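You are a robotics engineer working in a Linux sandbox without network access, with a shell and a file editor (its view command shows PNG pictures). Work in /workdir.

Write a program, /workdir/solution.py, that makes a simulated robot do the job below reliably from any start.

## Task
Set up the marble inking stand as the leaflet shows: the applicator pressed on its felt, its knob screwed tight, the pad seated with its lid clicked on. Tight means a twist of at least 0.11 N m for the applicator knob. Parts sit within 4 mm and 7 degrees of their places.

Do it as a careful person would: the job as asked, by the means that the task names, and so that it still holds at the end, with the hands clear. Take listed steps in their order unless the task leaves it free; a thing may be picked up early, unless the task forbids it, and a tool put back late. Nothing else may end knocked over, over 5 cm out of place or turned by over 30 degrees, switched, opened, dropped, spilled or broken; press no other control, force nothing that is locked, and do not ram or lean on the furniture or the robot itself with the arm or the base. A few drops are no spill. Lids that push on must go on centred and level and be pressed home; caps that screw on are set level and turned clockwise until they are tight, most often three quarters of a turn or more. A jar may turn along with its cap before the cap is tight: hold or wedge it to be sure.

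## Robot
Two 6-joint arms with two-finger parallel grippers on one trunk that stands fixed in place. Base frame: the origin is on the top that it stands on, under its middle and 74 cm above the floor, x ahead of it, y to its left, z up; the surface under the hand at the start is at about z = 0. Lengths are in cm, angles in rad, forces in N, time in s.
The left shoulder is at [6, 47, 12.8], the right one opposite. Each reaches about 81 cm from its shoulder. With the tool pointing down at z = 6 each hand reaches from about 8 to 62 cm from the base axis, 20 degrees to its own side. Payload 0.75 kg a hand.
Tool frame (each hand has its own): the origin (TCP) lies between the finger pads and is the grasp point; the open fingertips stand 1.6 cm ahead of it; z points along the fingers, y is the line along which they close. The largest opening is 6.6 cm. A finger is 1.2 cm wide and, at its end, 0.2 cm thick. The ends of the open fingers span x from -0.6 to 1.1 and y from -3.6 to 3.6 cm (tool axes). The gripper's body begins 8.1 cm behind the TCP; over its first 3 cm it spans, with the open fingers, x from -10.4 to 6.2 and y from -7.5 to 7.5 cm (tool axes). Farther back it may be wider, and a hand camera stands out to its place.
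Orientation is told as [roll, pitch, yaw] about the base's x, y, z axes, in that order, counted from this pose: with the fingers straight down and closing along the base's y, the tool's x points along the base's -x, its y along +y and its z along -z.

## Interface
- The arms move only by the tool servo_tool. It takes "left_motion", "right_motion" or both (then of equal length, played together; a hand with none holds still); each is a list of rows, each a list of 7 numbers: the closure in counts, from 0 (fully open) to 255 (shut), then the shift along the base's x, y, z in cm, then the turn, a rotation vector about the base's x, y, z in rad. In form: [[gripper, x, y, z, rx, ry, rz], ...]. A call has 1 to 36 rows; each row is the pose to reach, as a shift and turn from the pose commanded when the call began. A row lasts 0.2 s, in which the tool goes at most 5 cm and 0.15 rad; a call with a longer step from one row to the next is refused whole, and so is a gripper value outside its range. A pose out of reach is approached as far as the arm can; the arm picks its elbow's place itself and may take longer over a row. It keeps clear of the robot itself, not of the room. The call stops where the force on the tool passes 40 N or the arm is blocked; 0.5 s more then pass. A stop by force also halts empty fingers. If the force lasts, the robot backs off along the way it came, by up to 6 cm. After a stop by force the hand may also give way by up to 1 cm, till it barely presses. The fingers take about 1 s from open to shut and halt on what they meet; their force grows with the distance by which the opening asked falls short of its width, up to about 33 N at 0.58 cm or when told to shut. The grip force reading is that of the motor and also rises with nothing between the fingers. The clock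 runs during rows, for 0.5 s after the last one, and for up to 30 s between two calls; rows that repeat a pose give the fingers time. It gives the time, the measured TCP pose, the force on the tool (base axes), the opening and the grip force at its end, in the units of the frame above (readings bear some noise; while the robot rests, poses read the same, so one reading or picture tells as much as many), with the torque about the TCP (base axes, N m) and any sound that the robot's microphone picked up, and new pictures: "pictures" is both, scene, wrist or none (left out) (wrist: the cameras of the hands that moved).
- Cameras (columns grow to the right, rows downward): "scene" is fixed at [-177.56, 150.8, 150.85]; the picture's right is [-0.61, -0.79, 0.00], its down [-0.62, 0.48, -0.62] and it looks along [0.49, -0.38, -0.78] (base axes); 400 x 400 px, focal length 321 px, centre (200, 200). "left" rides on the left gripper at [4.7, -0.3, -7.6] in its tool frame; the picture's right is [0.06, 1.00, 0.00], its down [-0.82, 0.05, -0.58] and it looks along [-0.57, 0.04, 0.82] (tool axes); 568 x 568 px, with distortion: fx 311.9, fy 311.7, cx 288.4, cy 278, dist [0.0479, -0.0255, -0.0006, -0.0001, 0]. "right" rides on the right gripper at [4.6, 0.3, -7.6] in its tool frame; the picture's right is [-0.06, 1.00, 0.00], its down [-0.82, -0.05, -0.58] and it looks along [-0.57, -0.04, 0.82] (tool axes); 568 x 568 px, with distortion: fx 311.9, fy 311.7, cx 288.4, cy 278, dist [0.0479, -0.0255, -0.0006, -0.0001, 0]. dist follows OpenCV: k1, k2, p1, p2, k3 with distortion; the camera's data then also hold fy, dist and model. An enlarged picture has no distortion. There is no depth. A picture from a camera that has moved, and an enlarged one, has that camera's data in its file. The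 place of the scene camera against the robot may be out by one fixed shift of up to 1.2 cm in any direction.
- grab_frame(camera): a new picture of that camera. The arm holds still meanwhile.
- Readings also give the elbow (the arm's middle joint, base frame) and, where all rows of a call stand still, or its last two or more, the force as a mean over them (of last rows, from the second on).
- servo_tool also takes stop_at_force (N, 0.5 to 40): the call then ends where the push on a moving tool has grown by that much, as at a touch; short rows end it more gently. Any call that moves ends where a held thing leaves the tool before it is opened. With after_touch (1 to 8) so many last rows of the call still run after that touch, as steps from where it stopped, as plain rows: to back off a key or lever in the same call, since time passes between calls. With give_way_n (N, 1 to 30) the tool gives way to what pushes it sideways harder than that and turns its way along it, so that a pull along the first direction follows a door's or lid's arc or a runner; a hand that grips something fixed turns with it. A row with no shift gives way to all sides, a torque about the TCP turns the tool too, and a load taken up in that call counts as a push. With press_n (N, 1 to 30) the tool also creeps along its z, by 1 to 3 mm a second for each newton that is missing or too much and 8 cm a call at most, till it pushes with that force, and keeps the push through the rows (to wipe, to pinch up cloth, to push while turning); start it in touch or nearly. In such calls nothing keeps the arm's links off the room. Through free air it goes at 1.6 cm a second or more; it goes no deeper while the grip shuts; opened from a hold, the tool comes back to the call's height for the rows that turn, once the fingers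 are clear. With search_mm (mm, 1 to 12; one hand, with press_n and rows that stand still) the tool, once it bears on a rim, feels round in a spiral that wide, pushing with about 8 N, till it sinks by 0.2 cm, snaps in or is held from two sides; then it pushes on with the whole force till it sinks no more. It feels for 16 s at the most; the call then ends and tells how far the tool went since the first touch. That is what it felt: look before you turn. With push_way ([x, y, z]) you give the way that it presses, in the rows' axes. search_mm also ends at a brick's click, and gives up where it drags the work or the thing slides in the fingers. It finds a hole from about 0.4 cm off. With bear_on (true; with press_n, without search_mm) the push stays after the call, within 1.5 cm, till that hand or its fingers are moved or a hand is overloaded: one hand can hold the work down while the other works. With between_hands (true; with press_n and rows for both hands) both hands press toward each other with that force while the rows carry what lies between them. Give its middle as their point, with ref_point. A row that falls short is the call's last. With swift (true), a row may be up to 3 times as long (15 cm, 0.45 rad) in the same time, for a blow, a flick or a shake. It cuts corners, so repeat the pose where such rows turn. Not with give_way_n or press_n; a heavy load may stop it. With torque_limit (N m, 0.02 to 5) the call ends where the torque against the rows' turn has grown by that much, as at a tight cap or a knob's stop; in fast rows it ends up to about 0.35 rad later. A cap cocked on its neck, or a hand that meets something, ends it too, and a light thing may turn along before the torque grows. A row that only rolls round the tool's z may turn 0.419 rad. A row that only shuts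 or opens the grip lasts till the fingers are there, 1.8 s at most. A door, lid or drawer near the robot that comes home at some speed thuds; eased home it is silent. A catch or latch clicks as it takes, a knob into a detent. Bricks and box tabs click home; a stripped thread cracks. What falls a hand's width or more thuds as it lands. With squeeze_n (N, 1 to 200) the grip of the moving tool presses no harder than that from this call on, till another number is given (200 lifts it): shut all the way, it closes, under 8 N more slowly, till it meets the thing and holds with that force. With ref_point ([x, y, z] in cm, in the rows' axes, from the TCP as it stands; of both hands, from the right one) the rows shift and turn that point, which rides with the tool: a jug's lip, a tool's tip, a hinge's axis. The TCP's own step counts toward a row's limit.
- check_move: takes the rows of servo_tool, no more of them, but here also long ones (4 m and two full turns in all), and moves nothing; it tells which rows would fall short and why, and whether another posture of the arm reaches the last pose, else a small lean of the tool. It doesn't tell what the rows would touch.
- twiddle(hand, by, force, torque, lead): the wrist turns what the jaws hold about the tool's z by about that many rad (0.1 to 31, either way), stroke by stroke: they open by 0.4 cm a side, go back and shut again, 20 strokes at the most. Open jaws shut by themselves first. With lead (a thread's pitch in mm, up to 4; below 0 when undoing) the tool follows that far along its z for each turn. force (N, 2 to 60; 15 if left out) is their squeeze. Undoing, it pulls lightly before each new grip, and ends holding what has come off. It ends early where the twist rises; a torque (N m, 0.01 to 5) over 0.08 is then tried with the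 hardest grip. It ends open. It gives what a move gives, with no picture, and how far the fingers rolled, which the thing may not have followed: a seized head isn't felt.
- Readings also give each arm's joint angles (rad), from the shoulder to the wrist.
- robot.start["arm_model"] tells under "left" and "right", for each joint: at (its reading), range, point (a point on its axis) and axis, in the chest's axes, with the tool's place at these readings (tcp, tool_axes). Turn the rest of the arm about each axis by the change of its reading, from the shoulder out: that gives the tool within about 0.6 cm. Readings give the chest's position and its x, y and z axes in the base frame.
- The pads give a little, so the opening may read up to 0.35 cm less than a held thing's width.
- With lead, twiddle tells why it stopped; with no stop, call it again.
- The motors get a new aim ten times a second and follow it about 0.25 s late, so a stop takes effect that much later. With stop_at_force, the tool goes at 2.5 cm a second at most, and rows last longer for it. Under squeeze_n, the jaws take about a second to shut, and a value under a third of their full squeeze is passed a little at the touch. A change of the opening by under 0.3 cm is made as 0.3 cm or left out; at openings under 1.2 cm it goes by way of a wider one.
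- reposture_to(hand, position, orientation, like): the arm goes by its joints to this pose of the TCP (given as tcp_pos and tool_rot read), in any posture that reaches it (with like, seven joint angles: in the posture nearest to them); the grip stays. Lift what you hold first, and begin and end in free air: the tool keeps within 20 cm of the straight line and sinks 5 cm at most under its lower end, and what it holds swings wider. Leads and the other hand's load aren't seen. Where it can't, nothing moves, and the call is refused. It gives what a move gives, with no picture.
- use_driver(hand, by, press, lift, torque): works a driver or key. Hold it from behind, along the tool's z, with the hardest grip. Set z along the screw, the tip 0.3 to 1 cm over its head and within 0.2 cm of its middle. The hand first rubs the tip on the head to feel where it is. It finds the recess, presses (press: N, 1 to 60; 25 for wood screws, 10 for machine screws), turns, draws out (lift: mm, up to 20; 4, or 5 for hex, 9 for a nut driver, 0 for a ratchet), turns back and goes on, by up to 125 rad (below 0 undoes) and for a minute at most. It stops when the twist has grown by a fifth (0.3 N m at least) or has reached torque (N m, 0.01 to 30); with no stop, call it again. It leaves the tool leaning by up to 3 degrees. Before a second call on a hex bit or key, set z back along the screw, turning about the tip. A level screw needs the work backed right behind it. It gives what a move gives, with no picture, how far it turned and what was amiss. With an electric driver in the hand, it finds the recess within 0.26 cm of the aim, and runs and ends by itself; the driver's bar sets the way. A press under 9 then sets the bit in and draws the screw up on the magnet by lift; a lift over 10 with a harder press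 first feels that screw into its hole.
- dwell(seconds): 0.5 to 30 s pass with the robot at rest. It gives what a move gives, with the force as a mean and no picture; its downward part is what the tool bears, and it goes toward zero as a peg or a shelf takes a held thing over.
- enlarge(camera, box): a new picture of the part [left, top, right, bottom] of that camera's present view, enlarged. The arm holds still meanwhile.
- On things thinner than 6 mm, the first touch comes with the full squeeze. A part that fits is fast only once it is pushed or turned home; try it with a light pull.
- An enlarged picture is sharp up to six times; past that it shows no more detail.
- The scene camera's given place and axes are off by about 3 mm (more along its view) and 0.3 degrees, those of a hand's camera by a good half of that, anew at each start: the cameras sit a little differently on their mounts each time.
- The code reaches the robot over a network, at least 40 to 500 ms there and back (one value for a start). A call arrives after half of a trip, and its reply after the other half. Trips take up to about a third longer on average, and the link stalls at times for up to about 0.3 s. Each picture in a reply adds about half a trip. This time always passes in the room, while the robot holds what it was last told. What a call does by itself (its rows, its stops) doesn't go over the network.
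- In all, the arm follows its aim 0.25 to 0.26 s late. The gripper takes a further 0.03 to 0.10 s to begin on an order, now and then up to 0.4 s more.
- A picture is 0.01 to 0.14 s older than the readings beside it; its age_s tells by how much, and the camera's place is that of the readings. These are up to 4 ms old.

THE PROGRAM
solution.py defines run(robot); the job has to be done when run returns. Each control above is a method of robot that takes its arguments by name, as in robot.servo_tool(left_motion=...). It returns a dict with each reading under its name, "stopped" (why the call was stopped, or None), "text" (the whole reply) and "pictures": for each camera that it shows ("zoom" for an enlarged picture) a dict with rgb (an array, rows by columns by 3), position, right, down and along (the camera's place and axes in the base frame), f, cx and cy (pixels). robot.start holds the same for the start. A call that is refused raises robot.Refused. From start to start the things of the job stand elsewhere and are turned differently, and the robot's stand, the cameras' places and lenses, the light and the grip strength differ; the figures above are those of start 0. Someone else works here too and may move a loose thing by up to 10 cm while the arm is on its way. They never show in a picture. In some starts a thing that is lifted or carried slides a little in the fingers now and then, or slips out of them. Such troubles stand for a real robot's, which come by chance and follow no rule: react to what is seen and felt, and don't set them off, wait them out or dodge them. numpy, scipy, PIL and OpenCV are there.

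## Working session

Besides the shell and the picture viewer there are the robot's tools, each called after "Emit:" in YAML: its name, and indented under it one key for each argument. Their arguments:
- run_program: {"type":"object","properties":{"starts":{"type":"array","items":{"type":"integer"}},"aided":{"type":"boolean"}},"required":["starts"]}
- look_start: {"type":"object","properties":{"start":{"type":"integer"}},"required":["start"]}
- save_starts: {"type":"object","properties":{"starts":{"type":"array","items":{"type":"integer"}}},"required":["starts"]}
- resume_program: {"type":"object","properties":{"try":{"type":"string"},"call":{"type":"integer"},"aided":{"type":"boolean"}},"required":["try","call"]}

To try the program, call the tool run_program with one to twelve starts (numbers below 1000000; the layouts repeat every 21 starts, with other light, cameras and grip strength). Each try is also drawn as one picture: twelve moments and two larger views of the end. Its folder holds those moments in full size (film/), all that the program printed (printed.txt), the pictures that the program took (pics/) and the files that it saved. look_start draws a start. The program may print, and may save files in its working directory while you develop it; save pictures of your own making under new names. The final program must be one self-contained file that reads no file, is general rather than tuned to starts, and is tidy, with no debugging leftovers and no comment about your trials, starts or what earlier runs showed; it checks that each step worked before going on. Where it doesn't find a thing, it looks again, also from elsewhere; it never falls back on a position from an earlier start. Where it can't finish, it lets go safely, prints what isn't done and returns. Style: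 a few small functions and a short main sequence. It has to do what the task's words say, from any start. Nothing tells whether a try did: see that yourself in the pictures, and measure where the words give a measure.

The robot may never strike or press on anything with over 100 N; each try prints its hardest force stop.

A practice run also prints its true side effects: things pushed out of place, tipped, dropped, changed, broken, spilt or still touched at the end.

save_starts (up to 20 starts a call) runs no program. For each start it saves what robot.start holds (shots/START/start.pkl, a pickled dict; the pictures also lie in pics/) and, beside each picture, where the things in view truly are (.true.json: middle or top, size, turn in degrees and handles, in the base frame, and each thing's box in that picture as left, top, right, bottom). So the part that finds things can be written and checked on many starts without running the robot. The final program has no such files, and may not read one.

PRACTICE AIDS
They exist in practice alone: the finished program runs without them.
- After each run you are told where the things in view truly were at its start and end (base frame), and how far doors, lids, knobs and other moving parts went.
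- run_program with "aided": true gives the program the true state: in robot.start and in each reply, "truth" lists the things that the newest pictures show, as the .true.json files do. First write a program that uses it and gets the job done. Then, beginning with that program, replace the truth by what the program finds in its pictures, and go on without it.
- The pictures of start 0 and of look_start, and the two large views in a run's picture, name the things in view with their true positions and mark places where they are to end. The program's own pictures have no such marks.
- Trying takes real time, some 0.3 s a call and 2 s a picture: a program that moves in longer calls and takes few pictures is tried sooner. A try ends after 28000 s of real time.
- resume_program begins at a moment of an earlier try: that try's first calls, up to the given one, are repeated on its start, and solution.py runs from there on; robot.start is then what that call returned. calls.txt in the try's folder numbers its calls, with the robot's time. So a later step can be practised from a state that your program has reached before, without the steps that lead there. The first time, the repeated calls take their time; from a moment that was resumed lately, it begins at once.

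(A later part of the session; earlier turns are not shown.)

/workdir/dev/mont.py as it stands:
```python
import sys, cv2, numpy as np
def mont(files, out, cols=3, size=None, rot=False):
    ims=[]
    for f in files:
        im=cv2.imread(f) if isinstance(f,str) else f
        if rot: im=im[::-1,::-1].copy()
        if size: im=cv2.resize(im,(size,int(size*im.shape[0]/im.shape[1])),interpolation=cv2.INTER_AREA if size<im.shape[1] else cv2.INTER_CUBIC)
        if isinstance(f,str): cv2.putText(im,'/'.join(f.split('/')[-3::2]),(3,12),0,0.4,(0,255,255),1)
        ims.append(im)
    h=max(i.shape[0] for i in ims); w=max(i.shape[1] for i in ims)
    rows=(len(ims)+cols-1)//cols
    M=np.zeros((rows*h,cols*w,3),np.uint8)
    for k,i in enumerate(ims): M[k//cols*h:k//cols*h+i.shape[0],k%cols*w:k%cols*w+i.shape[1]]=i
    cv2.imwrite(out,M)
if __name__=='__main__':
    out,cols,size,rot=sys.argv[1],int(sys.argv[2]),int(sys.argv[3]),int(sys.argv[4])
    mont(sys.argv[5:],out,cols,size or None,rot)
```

```bash
cd /workdir; cat src/50_job.py; cat dev/hooks.py dev/build.py dev/show.py
```

```text
# ---------------------------------------------------------------- finding things

SURVEY = [(27, 25), (10, 25)]


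class Bench:
    """The two hands, where each thing was last seen, and what already sits in the stand."""

    def __init__(self, robot):
        self.hands = [Hand(robot, LEFT), Hand(robot, RIGHT)]
        self.known, self.stand, self.seated = {}, {}, {}

    def hand_for(self, shape):
        hand, other = self.hands if self.known[shape][1, 3] > 0 else self.hands[::-1]
        if not np.allclose(other.aim, other.rest):
            other.rise(14)
            other.travel(other.rest)
        return hand

    def on_stand(self, stand):
        return [(shape, stand @ pose) for shape, pose in self.seated.items() if shape is not FELT]


def survey(bench):
    pictures = []
    for hand in bench.hands:
        for x, y in SURVEY:
            hand.travel(shift(x, y * hand.side, 32) @ turn(y=0.2) @ DOWN)
            if hand.table is None:
                hand.calibrate()
            pictures.append(hand.look())
        hand.travel(hand.rest)
    grid = level_grid((12, 0, 1.7), (26, 48))
    allowed = (np.hypot(grid[..., 0], grid[..., 1]) > 8) & (np.hypot(grid[..., 0] - 6, abs(grid[..., 1]) - 47) > 10.5)
    for shape in (STAND, LID, PAD, BLOCK, FELT, KNOB):
        score, flat = max((spot(picture, shape, grid, allowed) for picture in pictures), key=lambda found: found[0])
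        bench.known[shape] = shift(z=-1.5) @ flat
        allowed &= (np.abs(place(np.linalg.inv(flat), grid))[..., :2] > np.array(shape.size[:2]) / 2 + 1.2).any(axis=-1)


def comfort(hand, *tools):
    """How well tool poses suit the arm: room to spare first, then a hand that stays near and little wrist roll."""
    room = min(clearance(hand.side, tool) for tool in tools)
    ahead = max((place(tool, HAND_BODY[:, :3])[:, 0] + HAND_BODY[:, 3]).max() for tool in tools)
    return 2 * min(room, 2) - 0.2 * max(0, ahead - 30) - 0.1 * abs(joints_for(hand.side, tools[0])[5])


def middle(shape, pose):
    return place(pose, [0, 0, 2.1 if shape is KNOB else 0])


def look_over(hand, point, headings, height):
    views = [shift(*point[:2], 1) @ turn(z=angle) @ turn(y=pitch, x=roll) @ DOWN @ shift(1.5, 0, -height)
             for angle, pitch, roll in product(headings, (0, 0.3, -0.3), (0, 0.3, -0.3))]
    hand.rise(12)
    hand.travel(max(views, key=lambda view: comfort(hand, view) - 3 * lean(view @ DOWN)))
    return hand.look()


def study_stand(bench, hand):
    pose = bench.stand.get(hand, bench.known[STAND])
    for _ in range(3):
        picture = look_over(hand, pose[:3, 3], heading(pose) + np.array([0.5, -0.5]) * math.pi, 14)
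        seen = fit(picture, STAND, pose, (0.5, 0.5, 0.5, 0.03, 0.03, 0.05), bench.on_stand(pose))
        if hand not in bench.stand or seen.support < 0.75:
            pose = find(picture, STAND, pose[:3, 3]).pose
            seen = max((fit(picture, STAND, guess, (0.3, 0.3, 0.5, 0.05, 0.05, 0.05), bench.on_stand(guess))
                        for guess in (pose, pose @ HALF_TURN)), key=lambda found: found.support)
        pose = seen.pose
        say("stand", as_step(pose), round(seen.support, 2), round(seen.shown, 2))
        if seen.support > 0.7 and np.linalg.norm(between(hand.pose, pose)[:2, 3] - [-1.5, 0]) < 2:
            bench.stand[hand] = bench.known[STAND] = pose
            return picture
    raise Trouble("the stand is not to be seen")


def locate(bench, hand, shape):
    pose = bench.known[shape]
    for _ in range(4):
        point = middle(shape, pose)
        headings = heading(pose) + np.array([0, math.pi]) if shape is not KNOB else np.arange(8) * math.pi / 4
        seen = find(look_over(hand, point, headings, 12), shape, point)
        say(shape.name, "far", as_step(seen.pose), round(seen.support, 2), round(seen.shown, 2), "lean", round(math.degrees(lean(seen.pose))), "room", round(clearance(hand.side, hand.aim), 1))
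        if seen.support < 0.5:
            break
        pose = bench.known[shape] = seen.pose
        if seen.shown > 0.9 and np.linalg.norm(middle(shape, pose)[:2] - point[:2]) < 2.5:
            return pose
    raise Trouble(f"the {shape.name} is not where it was")


# ---------------------------------------------------------------- taking

TIP_HEIGHT = {FELT: -0.15, BLOCK: 0.7, PAD: 0.6, LID: 0.4}
KNOB_HEAD = 2.7


def flat_grasps(shape):
    """Tool poses in a flat thing's frame, the plainest first."""
    return [turn(z=flip) @ shift(-0.4, 0, TIP_HEIGHT[shape]) @ turn(y=pitch) @ DOWN @ np.linalg.inv(FINGERTIP)
            for pitch, flip in product((0, 0.15, -0.15, 0.3, -0.3, 0.45, -0.45), (0, math.pi))]


def side_grasp(slant, flip=0.0, roll=0.0):
    """On the head of a lying knob; the tool leans by slant toward the knob's top."""
    return (shift(z=KNOB_HEAD) @ turn(z=roll) @ turn(y=slant - math.pi / 2) @ turn(z=flip) @ DOWN @ shift(z=0.75)
            @ np.linalg.inv(FINGERTIP))


def top_grasp(spin):
    return shift(z=KNOB_HEAD) @ turn(z=spin) @ DOWN @ shift(z=-0.3)


def grasp_merit(hand, tool):
    return comfort(hand, tool, tool @ shift(z=-7)) - 3 * lean(tool @ DOWN)


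def loose(shape, size):
    return np.array([1, 1, 1, 0.2, 0.2, 1e-3 if shape is KNOB else 0.15]) * size


def take(bench, hand, shape, pose, grasp):
    """Close in on a thing while watching it, grip it and lift it; returns its pose in the tool frame."""
    hand.travel(pose @ grasp @ shift(z=-10))
    for back, doubt in ((7, 0.7), (3.5, 0.4), (0, 0.2)):
        tool = pose @ grasp @ shift(z=-back)
        if back == 0:
            tool = tool @ between(hand.pose, hand.aim)
        if hand.swoop(tool, -(3 if back else 4.5) * tool[:3, 2]):
            raise Trouble(f"the fingers met something on their way to the {shape.name}")
        seen = fit(hand.look(), shape, pose, loose(shape, doubt))
        say(shape.name, back, as_step(between(seen.pose @ grasp, hand.pose)), round(seen.support, 2), round(seen.shown, 2), "room", round(clearance(hand.side, hand.aim), 1))
        if seen.support < 0.5:
            raise Trouble(f"the {shape.name} has moved")
        pose = seen.pose
    hand.grip(0, squeeze_n=4 if shape is FELT else 200)
    held = between(hand.pose, pose)
    hand.follow(straight_path(hand.aim, shift(z=6) @ hand.aim, 1.5) + [shift(z=6) @ hand.aim])
    held = in_hand(hand, shape, held, 0.3)
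    say("held", as_step(held @ grasp), hand.width, hand.reading[hand.name + "_grasp_force"])
    return held


def in_hand(hand, shape, held, doubt):
    seen = fit(hand.look(), shape, hand.pose @ held, loose(shape, doubt))
    say("  in hand", as_step(between(hand.pose @ held, seen.pose)), round(seen.support, 2), round(seen.shown, 2))
    return between(hand.pose, seen.pose)


# ---------------------------------------------------------------- placing

ASIDE = {FELT: (0, 0), BLOCK: (0.8, 0), PAD: (1.0, 0), LID: (1.2, 0), KNOB: (0, 5)}


def line_up(bench, hand, shape, held, goal, gap, play):
    """Bring a held thing to hover by gap over goal (stand frame); returns the command that puts it there."""
    stand, hover = bench.stand[hand], shift(z=gap) @ goal
    bias = np.eye(4)
    hand.rise(9)
    hand.travel(stand @ shift(z=5) @ hover @ np.linalg.inv(held))
    for attempt in range(8):
        lift = 0 if attempt else 1.5
        aim = bias @ stand @ shift(z=lift) @ hover @ np.linalg.inv(held)
        hand.swoop(shift(z=3 - lift) @ aim @ shift(*ASIDE[shape]), np.zeros(3))
        held = in_hand(hand, shape, held, 0.15)
        aim = bias @ stand @ shift(z=lift) @ hover @ np.linalg.inv(held)
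        hand.swoop(aim, (3 - lift) * stand[:3, 2])
        part = hand.pose @ held
        seen = fit(hand.look(), STAND, stand, (0.3, 0.3, 0.3, 0.01, 0.01, 0.02), [(shape, part), *bench.on_stand(stand)])
        stand = seen.pose
        miss = as_step(between(stand @ shift(z=lift) @ hover, part))
        say("hover", lift, miss[:3] * 10, np.degrees(miss[3:]), "stand", round(seen.support, 2), round(seen.shown, 2), truth(hand, shape))
        bias = aim @ np.linalg.inv(hand.pose)
        if not lift and np.abs(miss[:2]).max() < play and abs(miss[2]) < 0.25 and (abs(miss[5]) < play / 4 or shape is KNOB):
            break
    bench.stand[hand] = stand
    return aim, held


def release(hand, width):
    hand.grip(min(WIDEST, width + 1.2), squeeze_n=200)
    hand.move(hand.aim @ shift(z=-7), 1.0)
    hand.grip(WIDEST)


def put_flat(bench, shape, x, z, gap, sink, press):
    hand = bench.hand_for(shape)
    study_stand(bench, hand)
    pose = locate(bench, hand, shape)
    held = take(bench, hand, shape, pose, max(flat_grasps(shape), key=lambda grasp: grasp_merit(hand, pose @ grasp)))
    stand = bench.stand[hand]

    def merit(goal):
        tool = stand @ goal @ np.linalg.inv(held)
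        return comfort(hand, tool) + 0.5 * np.sign(-x) * between(stand, tool)[0, 0] * -1

    goal = max((shift(x, 0, z) @ flip for flip in (np.eye(4), HALF_TURN)), key=merit)
    aim, held = line_up(bench, hand, shape, held, goal, gap, 0.08 if shape is FELT else 0.05)
    up = bench.stand[hand][:3, 2]
    if sink:
        say("down", hand.swoop(shift(*-sink * up) @ aim, (3 + sink) * up), hand.reading[hand.name + "_wrist_force"], hand.reading.get("heard"))
    if press:
        hand.follow([hand.aim] * 10, press_n=press)
        say("press", hand.reading[hand.name + "_wrist_force"], hand.reading.get("heard"), as_step(between(hand.aim, hand.pose)))
    if shape is BLOCK and LIFT_TEST:
        hand.move(shift(z=2) @ hand.aim, 1.0)
        hand.look()
        say("lift test", truth(hand, BLOCK), truth(hand, FELT))
        hand.move(shift(z=-2.1) @ hand.aim, 0.6)
    release(hand, shape.size[1])
    bench.seated[shape] = goal
    picture = study_stand(bench, hand)
    seen = fit(picture, shape, bench.stand[hand] @ goal, loose(shape, 0.2))
    miss = as_step(between(bench.stand[hand] @ goal, seen.pose))
    say("left", miss[:3] * 10, np.degrees(miss[3:]), round(seen.support, 2), truth(hand, shape))


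def set_knob_down(bench, hand, held, goal):
    stand = bench.stand[hand]
    tool = stand @ goal @ np.linalg.inv(held)
    hand.rise(10)
    hand.travel(shift(z=2) @ tool @ shift(z=-9))
    held = in_hand(hand, KNOB, held, 0.2)
    for back, doubt in ((9, 0.8), (4, 0.4)):
        tool = stand @ goal @ np.linalg.inv(held)
        hand.swoop(shift(z=1.5) @ tool @ shift(z=-back), 2 * UP)
        seen = fit(hand.look(), STAND, stand, np.array([1, 1, 1, 0.05, 0.05, 0.05]) * doubt, [(KNOB, hand.pose @ held), *bench.on_stand(stand)])
        say("set down", as_step(between(stand, seen.pose)), round(seen.support, 2), round(seen.shown, 2), "room", round(clearance(hand.side, tool), 1))
        stand = seen.pose
    tool = stand @ goal @ np.linalg.inv(held)
    hand.swoop(shift(z=-0.1) @ tool @ between(hand.pose, hand.aim), 3 * UP)
    hand.look()
    say("down", as_step(between(tool, hand.pose)), hand.reading[hand.name + "_wrist_force"], truth(hand, KNOB))
    release(hand, 2.8)
    bench.known[KNOB] = stand @ goal


def fit_knob(bench):
    spins = [turn(z=angle) for angle in np.arange(24) * math.pi / 12]
    spot_ = shift(LARGE_POCKET, 0, POCKET_FLOOR)
    hand = bench.hand_for(KNOB)
    study_stand(bench, hand)
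    for _ in range(5):
        pose, stand = locate(bench, hand, KNOB), bench.stand[hand]
        if lean(pose) < 0.6:
            break
        slanted = max((side_grasp(slant, 0, roll) for slant, roll in product((0.55, 0.65), (0, 0.25, -0.25))), key=lambda grasp: grasp_merit(hand, pose @ grasp))
        if comfort(hand, pose @ slanted, pose @ slanted @ shift(z=-7)) > 2:
            held = take(bench, hand, KNOB, pose, slanted)
            goal = max((spot_ @ spin for spin in spins), key=lambda goal: comfort(hand, stand @ goal @ np.linalg.inv(held)) + 0.05 * np.linalg.norm(between(stand @ shift(SMALL_POCKET), stand @ goal @ np.linalg.inv(held) @ shift(z=-8))[:2, 3]))
        else:
            grasp = max((side_grasp(slant, flip, roll) for slant, flip, roll in product((0, 0.2, -0.2, -0.4), (0, math.pi), (0, 0.25, -0.25))), key=lambda grasp: grasp_merit(hand, pose @ grasp))
            held = take(bench, hand, KNOB, pose, grasp)
            goal = max((spot_ @ spin @ ON_ITS_SIDE for spin in spins), key=lambda goal: comfort(hand, stand @ goal @ side_grasp(0.6), stand @ goal @ np.linalg.inv(held)))
        set_knob_down(bench, hand, held, goal)
    stand = bench.stand[hand]
    pose = shift(*pose[:3, 3]) @ shift(*-stand[:3, 3]) @ stand
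    grasp = max((top_grasp(spin) for spin in np.arange(4) * math.pi / 2), key=lambda grasp: comfort(hand, pose @ grasp))
    held = take(bench, hand, KNOB, pose, grasp)
    goal = bench.seated[BLOCK] @ shift(z=BLOCK_TOP)
    goal = max((goal @ spin for spin in spins[::6]), key=lambda goal: comfort(hand, stand @ goal @ np.linalg.inv(held)))
    aim, held = line_up(bench, hand, KNOB, held, goal, STUD_TOP - BLOCK_TOP + 0.4, 0.04)
    up = bench.stand[hand][:3, 2]
    say("down", hand.swoop(shift(*-0.7 * up) @ aim, 3.7 * up), hand.reading[hand.name + "_wrist_force"], hand.reading.get("heard"))
    hand.look()
    say(truth(hand, KNOB), truth(hand, BLOCK))


LIFT_TEST = False


def truth(hand, shape):
    return [(t["centre"], t["yaw"], t["tilt"]) for t in hand.robot.last_truth if shape.name == t["name"].split()[-1]]


def run(robot):
    bench = Bench(robot)
    survey(bench)
    put_flat(bench, FELT, SMALL_POCKET, POCKET_FLOOR, 0.95, 0, 0)
    put_flat(bench, BLOCK, SMALL_POCKET, POCKET_FLOOR + 0.3, 0.7, 0.75, 18)
    for _ in range(3):
        try:
            fit_knob(bench)
            break
        except Trouble as trouble:
            say("TROUBLE", trouble)


# ---------------------------------------------------------------- DEV HOOKS
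import pickle, traceback
np.set_printoptions(precision=2, suppress=True, linewidth=200)
LOG, OUT = [], open("out.txt", "w")
def say(*a): print(*a, file=OUT, flush=True)
class Spy:
    def __init__(s, robot): s.robot, s.start, s.Refused, s.n = robot, robot.start, robot.Refused, 0; s.last_truth = []
    def __getattr__(s, name):
        def call(**kw):
            r = getattr(s.robot, name)(**kw); s.n += 1
            if r.get('pictures') and 'truth' in r: s.last_truth = r['truth']
            LOG.append({"call": name, "n": s.n, "args": kw, **{k: v for k, v in r.items() if k != "pictures"}})
            return r
        return call
_look = Hand.look
def _spy_look(self):
    p = _look(self); p.n = self.robot.n
    LOG[-1].update(pic=dict(rgb=p.rgb, lens=p.lens, tool=p.tool, camera=p.camera, table=p.table, width=self.width), fits=[], side=self.name)
    p.entry = LOG[-1]
    return p
Hand.look = _spy_look
_fit = fit
def fit(picture, shape, guess, spread, *a, **k):
    f = _fit(picture, shape, guess, spread, *a, **k)
    if hasattr(picture, "entry") and shape.name != "fingers":
        picture.entry["fits"].append((shape.name, guess, spread, f.pose, f.support, f.shown, traceback.extract_stack(limit=2)[0].name))
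    return f
_run = run
def run(robot):
    try:
        _run(Spy(robot))
    except Exception:
        say(traceback.format_exc()); print(traceback.format_exc()[-600:])
    finally:
        pickle.dump(LOG, open("log.pkl", "wb"))
"""build.py [final | dev | path/to/experiment.py]"""
import sys, glob
mode = sys.argv[1] if len(sys.argv) > 1 else 'dev'
text = ''.join(open(f).read() for f in sorted(glob.glob('/workdir/src/*.py')))
if mode.endswith('.py'): text += '\n\n' + open(mode).read()
if mode != 'final': text += open('/workdir/dev/hooks.py').read()
compile(text, 'solution.py', 'exec')
open('/workdir/solution.py', 'w').write(text)
"""show.py RUN [n ...]: montage of logged pictures with the last fit of each shape drawn in"""
import sys; sys.path.insert(0,'/workdir/dev')
from dv import *
SH={s.name:s for s in NAMES.values()}
def P(e):
    d=e['pic']; p=Picture.__new__(Picture); p.rgb,p.lens,p.tool,p.camera,p.table=d['rgb'],d['lens'],d['tool'],d['camera'],d['table']
    p.log=np.log(cv2.GaussianBlur(p.rgb.astype(np.float32),(0,0),0.7)+20)
    p.border=np.ones(p.rgb.shape[:2],bool); p.border[3:-3,3:-3]=False
    p.hidden=p.border|p.mask([p.finger_outline(d['width'],s) for s in (-1,1)],4); return p
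def entries(run): return [e for e in load(run) if 'pic' in e]
def best(e):
    B={}
    for name,g,sp,pose,su,sh,by in e['fits']:
        if name not in B or by not in('find','<listcomp>') or su*sh>B[name][1]*B[name][2]: B[name]=(pose,su,sh)
    return B
if __name__=='__main__':
    E=entries(sys.argv[1]); a=sys.argv[2:]
    opt=dict(x.split('=') for x in a if '=' in x); ns=[x for x in a if '=' not in x]
    if not ns: print([(e['n'],''.join(k[0:2] for k in best(e))) for e in E]); sys.exit()
    want=[n for x in ns for n in (range(int(x.split('-')[0]),int(x.split('-')[1])+1) if '-' in x else [int(x)])]
    size=int(opt.get('size',430)); crop=tuple(map(float,opt['crop'].split(','))) if 'crop' in opt else (284,284,284)
    ims=[]
    for e in E:
        if e['n'] not in want: continue
        B=best(e) if 'raw' not in opt else {}
        ims.append(label(overlay(P(e),[(SH[k],v[0]) for k,v in B.items()],crop=crop,size=size),f"{e['n']} "+' '.join(f'{k} {v[1]:.2f}' for k,v in B.items())))
    mont(ims,'/tmp/m.png',int(opt.get('cols',1300//size)))
```

```bash
cd /workdir; cat dev/dv.py dev/lg.py; cat /tmp/g.py; cat /tmp/h.py; ls /tmp/*.py; cat runs/015_start3/out.txt; cat runs/012_start3/out.txt
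```

```text
import sys, glob, pickle, os, time
sys.path.insert(0,'/workdir/dev')
for _f in sorted(glob.glob('/workdir/src/*.py')): exec(compile(open(_f).read(), _f, 'exec'))
from lg import load, pic, bgr
from mont import mont
np.set_printoptions(precision=2,suppress=True,linewidth=200)
NAMES={'white blending felt':FELT,'applicator block':BLOCK,'applicator knob':KNOB,'small solvent pad':PAD,'solvent pad lid':LID,'marble inking stand':STAND}
RUNS={s:(f'009_start{s}' if s<10 and s!=2 else f'010_start{s}') for s in range(20)}
def tool_of(e,side=None):
    side=side or e['side']; T=shift(*e[side+'_tcp_pos']); T[:3,:3]=Rotation.from_euler('xyz',e[side+'_tool_rot']).as_matrix(); return T@DOWN
def picture_of(e,mount=np.zeros(3)): return Picture(pic(e),tool_of(e),e[e['side']+'_gripper_width'],mount)
def truth_pose(t):
    T=shift(*t['centre'])@turn(z=math.radians(t['yaw']))
    if 'knob' in t['name'] and t['tilt']>45: T=T@turn(y=math.radians(t['tilt']))
    return T@shift(z=-t['size'][2]/2)
def overlay(p,things,crop=None,size=300,gamma=0.7):
    im=(255*(p.rgb[...,::-1]/255.)**gamma).astype(np.uint8)
    if crop is None:
        q=np.vstack([p.pixels(place(things[0][1],c)) for c in things[0][0].pieces]); c=(q.min(0)+q.max(0))/2; h=(q.max(0)-q.min(0)).max()/2+14
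    else: c,h=np.array(crop[:2],float),crop[2]
    k=size/(2*h); M=np.array([[k,0,size/2-k*c[0]],[0,k,size/2-k*c[1]]])
    im=cv2.warpAffine(im,M,(size,size),flags=cv2.INTER_CUBIC)
    for j,(sh,T) in enumerate(things):
        for u in p.pixels(place(T,outline(p,sh,T)[0]))[::2]:
            cv2.circle(im,tuple(int(x) for x in np.clip((M@[*u,1])*16,-1e5,1e5)),10,[(0,255,0),(0,0,255),(255,0,255),(255,255,0)][j%4],-1,cv2.LINE_AA,4)
    return im
def label(im,s): cv2.putText(im,s,(2,11),0,0.38,(0,0,0),3); cv2.putText(im,s,(2,11),0,0.38,(0,255,255),1); return im
import pickle, cv2, numpy as np
def load(run): return pickle.load(open(f'/workdir/runs/{run}/log.pkl','rb'))
def pic(e):
    p=e['pictures']; return p.get('zoom') or p.get(e['side'])
def bgr(p,g=0.7): return (255*(p['rgb'][...,::-1]/255.)**g).astype(np.uint8)
import sys; sys.path.insert(0,'/workdir/dev')
from dv import *
t0=time.time()
for s,r in RUNS.items():
    L=[e for e in load(r) if e['tag']=='survey']; P=[picture_of(e) for e in L]
    T={NAMES[t['name']].name:t for e in L for t in e['truth'] if t['name'] in NAMES}
    line=f'{s:2d} '
    g=level_grid((12,0,1.7),(26,48))
    allowed=(np.hypot(g[...,0],g[...,1])>8)&(np.hypot(g[...,0]-6,abs(g[...,1])-47)>10.5)
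    for sh in (STAND,LID,PAD,BLOCK,FELT,KNOB):
        sc,G=max((spot(p,sh,g,allowed) for p in P),key=lambda x:x[0])
        q=place(np.linalg.inv(G),g); 
        allowed=allowed&((abs(q[...,0])>sh.size[0]/2+1.2)|(abs(q[...,1])>sh.size[1]/2+1.2))
        far=np.linalg.norm(g-G[:3,3],axis=-1)>7
        s2=max(spot(p,sh,g,allowed&far)[0] for p in P)
        t=T[sh.name]; d=np.hypot(*(G[:2,3]-t['centre'][:2])); dy=(math.degrees(heading(G))-t['yaw']+90)%180-90
        line+=f"{sh.name} {sc:.2f}/{s2:.2f} {d:4.1f} {dy:3.0f}|"
    print(line,flush=True)
print(time.time()-t0)
import sys; sys.path.insert(0,'/workdir/dev')
from dv import *
res={}; t0=time.time(); n=0
for s,r in RUNS.items():
    L=load(r); tab={e['side']:picture_of(e).table for e in L if e['tag']=='survey'}
    for tag,sh in NAMES.items():
        if len(sys.argv)>1 and sh.name not in sys.argv: continue
        E=[e for e in L if e['tag']==tag]; F=[]
        for e in E:
            t=[t for t in e['truth'] if t['name']==tag]
            if not t: continue
            p=picture_of(e); p.table=tab[e['side']]
            f=find(p,sh,np.array(t[0]['centre']),6); F.append((f,p,t[0])); n+=1
        if len(F)<2: continue
        d=min((as_step(between(F[0][0].pose,F[1][0].pose@H)) for H in ([np.eye(4),HALF_TURN] if sh not in(KNOB,) else [np.eye(4)])),key=lambda d:np.linalg.norm(d[3:]))
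        if sh is KNOB: d[3:]=np.cross(F[0][0].pose[:3,2],F[1][0].pose[:3,2]); d[:3]=place(F[0][0].pose,[0,0,2])-place(F[1][0].pose,[0,0,2])
        res.setdefault(sh,[]).append((s,min(F[0][0].support,F[1][0].support),np.linalg.norm(d[:3]),math.degrees(np.linalg.norm(d[3:])),F))
print((time.time()-t0)/n)
ims=[]
for sh,v in res.items():
    a=np.array([x[:4] for x in v]); print(sh.name,len(a),'support',np.percentile(a[:,1],[0,10,50]),'dpos',np.percentile(a[:,2],[50,80,90,100]),'drot',np.percentile(a[:,3],[50,80,90,100]))
    for x in sorted(v,key=lambda x:-x[3])[:3 if len(res)>2 else 6]:
        for f,p,t in x[4]:
            ims.append(label(overlay(p,[(sh,f.pose)],size=220),f'{sh.name} {x[0]} {f.support:.2f} tilt {math.degrees(lean(f.pose)):.0f}/{t["tilt"]} d{x[3]:.0f}'))
mont(ims,'/tmp/m.png',6)
/tmp/a.py
/tmp/b.py
/tmp/c.py
/tmp/d.py
/tmp/e.py
/tmp/f.py
/tmp/g.py
/tmp/h.py
/tmp/i.py
/tmp/j.py
/tmp/spot.py
/tmp/x1.py
/tmp/x2.py
/tmp/x3.py
stand [19.71 -1.98 -0.02 -0.02 -0.01 -2.28] 0.88 0.92
felt far [13.46 20.73  1.53 -0.02  0.02  1.83] 1.0 1.0 lean 2 room 7.5
felt 7 [-0.   -0.2  -7.33 -0.01 -0.01  0.  ] 1.0 1.0 room 8.7
felt 3.5 [-0.   -0.02 -3.86  0.01 -0.02  0.  ] 1.0 1.0 room 10.7
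felt 0 [-0.13  0.01  0.04  0.   -0.   -0.  ] 1.0 1.0 room 7.7
  in hand [-0.03  0.   -0.01  0.01  0.01 -0.  ] 0.81 0.75
held [-0.01 -0.01 -0.14  0.   -0.01  0.  ] 3.36 5.3
  in hand [ 0.02  0.02  0.02  0.   -0.   -0.  ] 0.68 0.75
hover 1.5 [-2.59 -0.92 -0.31] [1.58 0.91 0.1 ] stand 0.96 0.55 [([23.0, 2.1, 4.1], -128.0, 2)]
  in hand [ 0.   -0.02  0.1  -0.01  0.02  0.  ] 0.76 0.75
hover 0 [ 1.68 -1.25  1.46] [ 0.01 -0.27 -0.14] stand 0.97 0.56 [([23.3, 2.4, 2.7], -129.0, 2)]
  in hand [-0.02 -0.01  0.05  0.01 -0.01 -0.  ] 0.67 0.75
hover 0 [0.01 0.43 2.24] [-0.16  0.1  -0.06] stand 0.96 0.63 [([23.1, 2.4, 2.6], -128.0, 2)]
stand [19.74 -2.01 -0.01 -0.01 -0.02 -2.27] 0.96 0.89
left [ 0.93 -1.01 -1.65] [ 3.09 -0.96  0.19] 1.0 [([23.1, 2.4, 1.6], -129.0, 0)]
stand [19.74 -2.   -0.01 -0.01 -0.02 -2.27] 0.88 0.91
block far [27.64 21.41  0.27  0.25  0.38  1.79] 0.92 1.0 lean 23 room 12.2
block 7 [ 0.8  -0.14 -6.46  0.04 -0.12  0.  ] 0.84 1.0 room 11.3
block 3.5 [-0.15  0.07 -3.99  0.    0.04 -0.01] 0.77 1.0 room 9.5
block 0 [-0.04  0.   -0.16  0.01  0.04  0.01] 0.79 1.0 room 5.9
  in hand [-0.02  0.05 -0.02  0.   -0.    0.  ] 0.82 0.82
held [ 0.04 -0.06  0.08 -0.01 -0.03 -0.01] 3.51 24.2
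  in hand [-0.05 -0.01  0.03  0.01  0.03 -0.01] 0.75 0.82
hover 1.5 [-1.96  0.02 -0.19] [ 1.54  0.6  -0.28] stand 0.95 0.48 [([23.1, 2.3, 5.4], 51.0, 2)]
  in hand [-0.03 -0.02 -0.04  0.    0.02  0.01] 0.8 0.82
hover 0 [ 0.08 -0.02 -0.36] [-0.02  0.1   0.  ] stand 0.96 0.51 [([23.1, 2.5, 3.9], 51.0, 1)]
down None [0.3, -0.7, 6.1] None
press [-2.7, 9.4, 18.0] None [ 0.1  -0.09 -0.1   0.01 -0.01 -0.01]
stand [19.75 -2.    0.02 -0.01 -0.02 -2.27] 0.92 0.6
left [-0.42  0.27  0.85] [-1.84  1.93 -0.49] 0.92 [([23.1, 2.5, 3.2], 52.0, 0)]
stand [19.73 -2.    0.   -0.   -0.02 -2.27] 0.86 0.58
knob far [18.72 35.38  2.29  1.89  0.46 -2.01] 0.69 1.0 lean 86 room 7.1
knob 7 [-0.37  0.5  -6.8   0.03 -0.02 -0.04] 0.0 1.0 room 2.6
TROUBLE the knob has moved
stand [19.73 -2.    0.01 -0.01 -0.02 -2.27] 0.92 0.58
knob far [12.9  32.01  1.61  1.39  0.73 -1.79] 0.7 1.0 lean 75 room 6.6
knob far [12.76 31.82  1.94  1.63  0.85 -1.65] 0.81 1.0 lean 89 room 6.6
knob 7 [-2.76  0.02 -6.19  0.01  0.29 -0.  ] 0.9 1.0 room 7.1
knob 3.5 [ 0.03 -0.22 -3.15  0.02 -0.09 -0.01] 0.62 1.0 room 7.0
knob 0 [-0.1   0.07  0.04 -0.01  0.    0.01] 0.56 1.0 room 6.8
  in hand [ 0.12  0.09 -0.12 -0.01  0.03 -0.  ] 0.7 0.73
held [ 0.    0.06  0.04  0.01  0.02 -0.02] 2.67 23.7
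  in hand [ 0.02 -0.02  0.06  0.   -0.    0.  ] 0.66 0.72
set down [-1.36 -0.38 -0.31 -0.01  0.05  0.03] 1.0 0.35 room 2.1
set down [ 0.17 -0.06 -0.01 -0.   -0.   -0.01] 1.0 0.34 room 2.0
down [ 0.   -0.04 -0.01  0.   -0.    0.  ] [0.9, 0.9, 4.4] [([17.9, -3.9, 3.3], 178.0, 2)]
knob far [17.44 -4.37  1.91  0.05  0.04  2.09] 0.89 1.0 lean 3 room 4.8
knob 7 [ 0.4   0.14 -5.84  0.01 -0.04  0.  ] 0.86 1.0 room 7.3
knob 3.5 [-0.1  -0.29 -3.3  -0.01  0.05  0.  ] 0.76 1.0 room 7.6
knob 0 [ 0.03 -0.03 -0.12 -0.   -0.03 -0.  ] 0.87 1.0 room 7.4
  in hand [-0.01  0.   -0.02 -0.02 -0.    0.  ] 0.96 0.63
held [-0.17  0.01 -0.06  0.01  0.05  0.  ] 2.61 24.4
  in hand [-0.05 -0.    0.01  0.01 -0.    0.  ] 0.87 0.63
hover 1.5 [ -0.4    2.49 -15.42] [ 0.11 -1.78  0.55] stand 0.97 0.47 [([23.0, 2.1, 7.0], 88.0, 2)]
  in hand [ 0.03  0.08  0.02  0.02 -0.02  0.  ] 0.79 0.63
hover 0 [0.17 0.87 6.87] [ 0.42  0.57 -0.6 ] stand 0.98 0.38 [([23.0, 2.4, 7.7], 87.0, 1)]
  in hand [ 0.01 -0.01  0.02 -0.    0.01  0.  ] 0.8 0.64
hover 0 [-0.95 -0.35  0.41] [-0.23  0.24  0.09] stand 0.96 0.38 [([23.2, 2.4, 7.0], 88.0, 1)]
  in hand [-0.   -0.    0.01  0.01 -0.   -0.  ] 0.79 0.63
hover 0 [ 0.82  1.   -0.53] [ 0.12 -0.05  0.16] stand 0.96 0.39 [([23.0, 2.4, 6.9], 88.0, 1)]
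  in hand [-0.   -0.02  0.02  0.    0.01 -0.  ] 0.82 0.63
hover 0 [-0.67 -0.36 -0.54] [-0.09 -0.4  -0.12] stand 0.96 0.39 [([23.1, 2.4, 6.9], 87.0, 1)]
  in hand [ 0.01  0.02  0.01  0.01 -0.   -0.  ] 0.9 0.64
hover 0 [-0.37 -0.23  0.51] [0.09 0.23 0.36] stand 0.95 0.39 [([23.1, 2.4, 7.0], 88.0, 2)]
down None [0.7, -1.4, 2.3] None
[([23.1, 2.4, 6.3], 88.0, 1)] [([23.1, 2.4, 3.3], 52.0, 1)]
stand [19.93 -1.81 -0.01 -0.01 -0.03 -2.28] 1.0 0.803030303030303
stand [19.9  -1.85  0.01 -0.01 -0.03 -2.28] 1.0 0.796969696969697
felt far [13.46 20.73  1.54 -0.03  0.02  1.83] 1.0 1.0 8.113110808556115
felt near [13.51 20.91  1.57 -0.02  0.01  1.83] 1.0 1.0
felt at [-0.01  0.07  0.03 -0.    0.   -0.  ] 1.0 1.0
width 3.36 4.8
held [-0.21 -0.04 -0.24 -0.02 -0.02 -0.  ] 0.7590361445783133 0.7545454545454545 3.36
hover 2 [-1.26 -1.1   1.05] [ 1.28  0.46 -0.23] part 0.68 stand 0.98 0.56 [([20.2, -1.3, 1.1], -129.0, 0), ([23.1, 2.2, 4.7], -129.0, 1)]
hover 0 [ 1.65 -1.3   2.44] [-0.65  1.61  0.23] part 0.67 stand 0.98 0.55 [([20.2, -1.3, 1.1], -129.0, 0), ([23.3, 2.4, 2.7], -129.0, 0)]
hover 0 [ 0.65 -0.19  1.89] [ 0.2  -0.59  0.47] part 0.72 stand 0.98 0.63 [([20.2, -1.3, 1.1], -129.0, 0), ([23.2, 2.4, 2.8], -128.0, 2)]
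hover 0 [-0.14  0.18  1.17] [-0.48 -0.87 -0.23] part 0.72 stand 0.98 0.63 [([20.2, -1.3, 1.1], -129.0, 0), ([23.1, 2.4, 2.7], -129.0, 1)]
left [([20.3, -1.4, 1.1], -129.0, 0), ([23.2, 2.3, 1.6], -129.0, 0)]
stand [20.05 -1.94  0.   -0.01 -0.03 -2.29] 1.0 0.8
stand [20.07 -1.91 -0.01 -0.01 -0.03 -2.29] 1.0 0.803030303030303
block far [27.9  21.45  1.04 -0.39  0.19 -1.3 ] 0.9090909090909091 1.0 6.922025568372736
block near [28.09 21.81  0.94 -0.32  0.17 -1.27] 0.7338129496402878 1.0
block at [ 0.21  0.01 -0.11  0.02 -0.    0.01] 0.8026315789473685 1.0
width 3.51 24.2
held [-0.25 -0.    0.04 -0.03  0.01 -0.  ] 0.864 0.8223684210526315 3.51
hover 2 [ 1.01 -0.4  -0.24] [ 1.83  0.51 -0.03] part 0.78 stand 0.96 0.49 [([20.3, -1.4, 1.1], -129.0, 0), ([23.4, 2.3, 5.6], -130.0, 3)]
hover 0 [-0.14 -1.05  0.2 ] [ 0.57 -0.05  0.13] part 0.74 stand 0.98 0.53 [([20.3, -1.4, 1.1], -129.0, 0), ([23.4, 2.1, 3.7], -130.0, 2)]
hover 0 [ 0.04 -0.52 -1.17] [-0.39  1.17 -0.49] part 0.86 stand 0.97 0.46 [([20.3, -1.4, 1.1], -129.0, 0), ([23.3, 2.2, 3.6], -130.0, 2)]
hover 0 [0.14 0.34 0.53] [-0.41  0.64  0.04] part 0.77 stand 0.97 0.46 [([20.3, -1.4, 1.1], -129.0, 0), ([23.3, 2.3, 3.8], -129.0, 2)]
down None [0.6, -0.6, 9.6] [([20.3, -1.4, 1.1], -129.0, 0), ([23.3, 2.3, 3.8], -129.0, 2)]
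in [-0.77 -0.53 -5.46] [-0.24 -0.81  0.12] [([20.3, -1.4, 1.1], -129.0, 0), ([23.3, 2.1, 3.2], -129.0, 0)]
t: 178.8
left_tcp_pos: [23.13, 1.91, 4.32]
left_tool_rot: [0.005, -0.002, -2.283]
left_wrist_force: [-1.3, 6.5, 18.7]
left_mean force: [-1.8, 4.85, 17.86]
left_moment: [0.34, 0.15, 0.05]
left_gripper_width: 3.51
left_grasp_force: 24.1
left_joint angles: [1.208, 0.532, 0.0, 1.428, -0.002, 1.178, -1.073]
left_elbow: [13.22, 28.02, 35.6]
right_tcp_pos: [23.98, -30.04, 22.23]
right_tool_rot: [-0.009, -0.005, -0.003]
right_wrist_force: [0.5, 0.9, 0.2]
right_mean force: [-0.05, 0.12, -0.17]
right_moment: [0.01, 0.02, 0.05]
right_gripper_width: 6.6
right_grasp_force: 0.0
right_joint angles: [0.764, -0.367, 0.0, 1.963, -0.009, 1.55, 0.766]
right_elbow: [2.19, -50.6, 42.9]
left joints allow a turn about the tool's z of: [1.92, -4.014]
chest position: [-0.0, 0.0, 12.81]
chest axes: [[1.0, 0.0, 0.0001], [0.0, 1.0, 0.0], [-0.0001, 0.0, 1.0]]
left [([20.3, -1.4, 1.1], -129.0, 0), ([23.3, 2.1, 3.2], -129.0, 0)]
stand [20.62 -1.32  0.07  0.03 -0.01 -2.23] 0.9094650205761317 0.7363636363636363
stand [20.66 -1.33  0.08  0.02 -0.01 -2.23] 0.8784313725490196 0.7727272727272727
pad far [ 12.8  -17.55   0.53  -0.13   0.05   1.88] 0.8584070796460177 1.0 7.024515686210887
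pad near [ 12.65 -17.54   0.72  -0.05  -0.04   1.9 ] 0.9821428571428571 1.0
pad at [ 0.18 -0.05 -0.17  0.02 -0.02 -0.01] 0.8050314465408805 1.0
width 5.1 24.1
held [-0.18 -0.05  0.1  -0.02  0.02  0.01] 0.8148148148148148 0.8385093167701864 5.1
hover 2 [-0.27 -3.34  1.91] [-0.19 -0.32 -0.04] part 0.84 stand 0.68 0.5 [([20.3, -1.4, 1.1], -129.0, 0), ([18.1, -4.5, 6.0], -129.0, 3)]
hover 0 [-1.13 -1.9   1.21] [-0.18 -2.48  0.27] part 0.91 stand 0.54 0.47 [([20.3, -1.4, 1.1], -129.0, 0), ([18.2, -4.3, 3.8], -129.0, 3)]
hover 0 [-1.2   2.07 -0.16] [ 0.02  1.07 -0.07] part 0.9 stand 0.59 0.49 [([20.3, -1.4, 1.1], -129.0, 0), ([17.8, -4.1, 3.7], -129.0, 1)]
hover 0 [-1.04  1.01  0.28] [ 0.32 -0.7   0.28] part 0.93 stand 0.54 0.48 [([20.3, -1.4, 1.1], -129.0, 0), ([18.0, -4.1, 3.7], -129.0, 1)]
hover 0 [-0.95 -0.36 -0.46] [-0.86 -0.26  0.09] part 0.71 stand 0.56 0.46 [([20.3, -1.4, 1.1], -129.0, 0), ([18.2, -4.1, 3.6], -129.0, 1)]
hover 0 [-0.93 -0.39  0.03] [-0.37  0.1  -0.21] part 0.69 stand 0.5 0.45 [([20.3, -1.4, 1.1], -129.0, 0), ([18.2, -4.0, 3.7], -130.0, 2)]
down None [-0.3, -1.2, 6.4] [([20.3, -1.4, 1.1], -129.0, 0), ([18.2, -4.0, 3.7], -130.0, 2)]
in [ 0.37  0.   -5.85] [ 0.25 -2.53  0.25] [([20.3, -1.4, 1.1], -129.0, 0), ([18.3, -3.8, 3.1], -129.0, 3)]
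left [([20.3, -1.4, 1.1], -129.0, 0), ([18.4, -3.8, 2.9], -129.0, 6)]
stand [20.67 -1.35  0.08  0.02 -0.   -2.22] 0.7558139534883721 0.7818181818181819
stand [20.67 -1.35  0.08  0.02 -0.   -2.22] 0.75 0.7757575757575758
lid far [ 23.26 -32.19   0.76  -0.03  -0.01   2.16] 0.9318181818181818 1.0 6.015612106239317
lid near [ 23.06 -31.95   0.73  -0.01  -0.     2.17] 0.8727272727272727 1.0
lid at [ 0.18 -0.04  0.    0.   -0.    0.  ] 0.8590909090909091 1.0
width 5.13 24.3
held [-0.17 -0.02 -0.11 -0.   -0.   -0.  ] 0.9015544041450777 0.8772727272727273 5.13
hover 2 [-0.14 -4.79  2.45] [-1.16  0.17 -0.05] part 0.86 stand 0.68 0.41 [([20.3, -1.4, 1.1], -129.0, 0), ([18.4, -4.5, 7.0], 51.0, 0)]
hover 0 [ 0.35 -0.24 -1.21] [ 0.54 -0.83 -0.5 ] part 0.83 stand 0.64 0.53 [([20.3, -1.4, 1.1], -129.0, 0), ([18.0, -4.2, 4.6], 50.0, 1)]
hover 0 [0.34 0.1  0.56] [-0.61  0.46 -0.22] part 0.84 stand 0.61 0.53 [([20.3, -1.4, 1.1], -129.0, 0), ([18.0, -4.2, 4.8], 51.0, 1)]
down None [0.3, 1.8, 3.2] [([20.3, -1.4, 1.1], -129.0, 0), ([18.0, -4.2, 4.8], 51.0, 1)]
in [ -0.38  -0.01 -11.52] [ 0.16 -0.58  0.16] [([20.3, -1.4, 1.1], -129.0, 0), ([18.0, -4.3, 3.6], 51.0, 1)]
t: 323.9
left_tcp_pos: [23.85, 29.97, 21.32]
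left_tool_rot: [0.002, -0.004, -0.005]
left_wrist_force: [-0.3, -0.2, 0.5]
left_mean force: [0.06, 0.22, -0.23]
left_moment: [-0.01, -0.01, 0.01]
left_gripper_width: 6.6
left_grasp_force: 0.2
left_joint angles: [0.764, -0.37, 0.0, 1.995, -0.003, 1.517, 0.759]
left_elbow: [2.19, 50.7, 42.91]
right_tcp_pos: [17.96, -4.07, 4.69]
right_tool_rot: [0.003, -0.03, 0.927]
right_wrist_force: [-0.7, -2.1, 16.9]
right_mean force: [-1.15, -4.01, 17.89]
right_moment: [-0.5, 0.0, -0.05]
right_gripper_width: 5.13
right_grasp_force: 24.0
right_joint angles: [1.302, 0.401, 0.0, 1.634, -0.009, 1.08, 0.379]
right_elbow: [10.6, -30.39, 38.11]
right joints allow a turn about the tool's z of: [2.618, -3.316]
chest position: [-0.0, 0.0, 12.81]
chest axes: [[1.0, 0.0, 0.0001], [0.0, 1.0, 0.0], [-0.0001, 0.0, 1.0]]
heard: snap
left [([20.3, -1.4, 1.1], -129.0, 0), ([18.0, -4.1, 3.5], 51.0, 0)]
stand [20.66 -1.33  0.09  0.02 -0.01 -2.22] 0.7883817427385892 0.7303030303030303
stand [20.69 -1.3   0.1   0.01 -0.02 -2.22] 0.7676348547717843 0.7303030303030303
```

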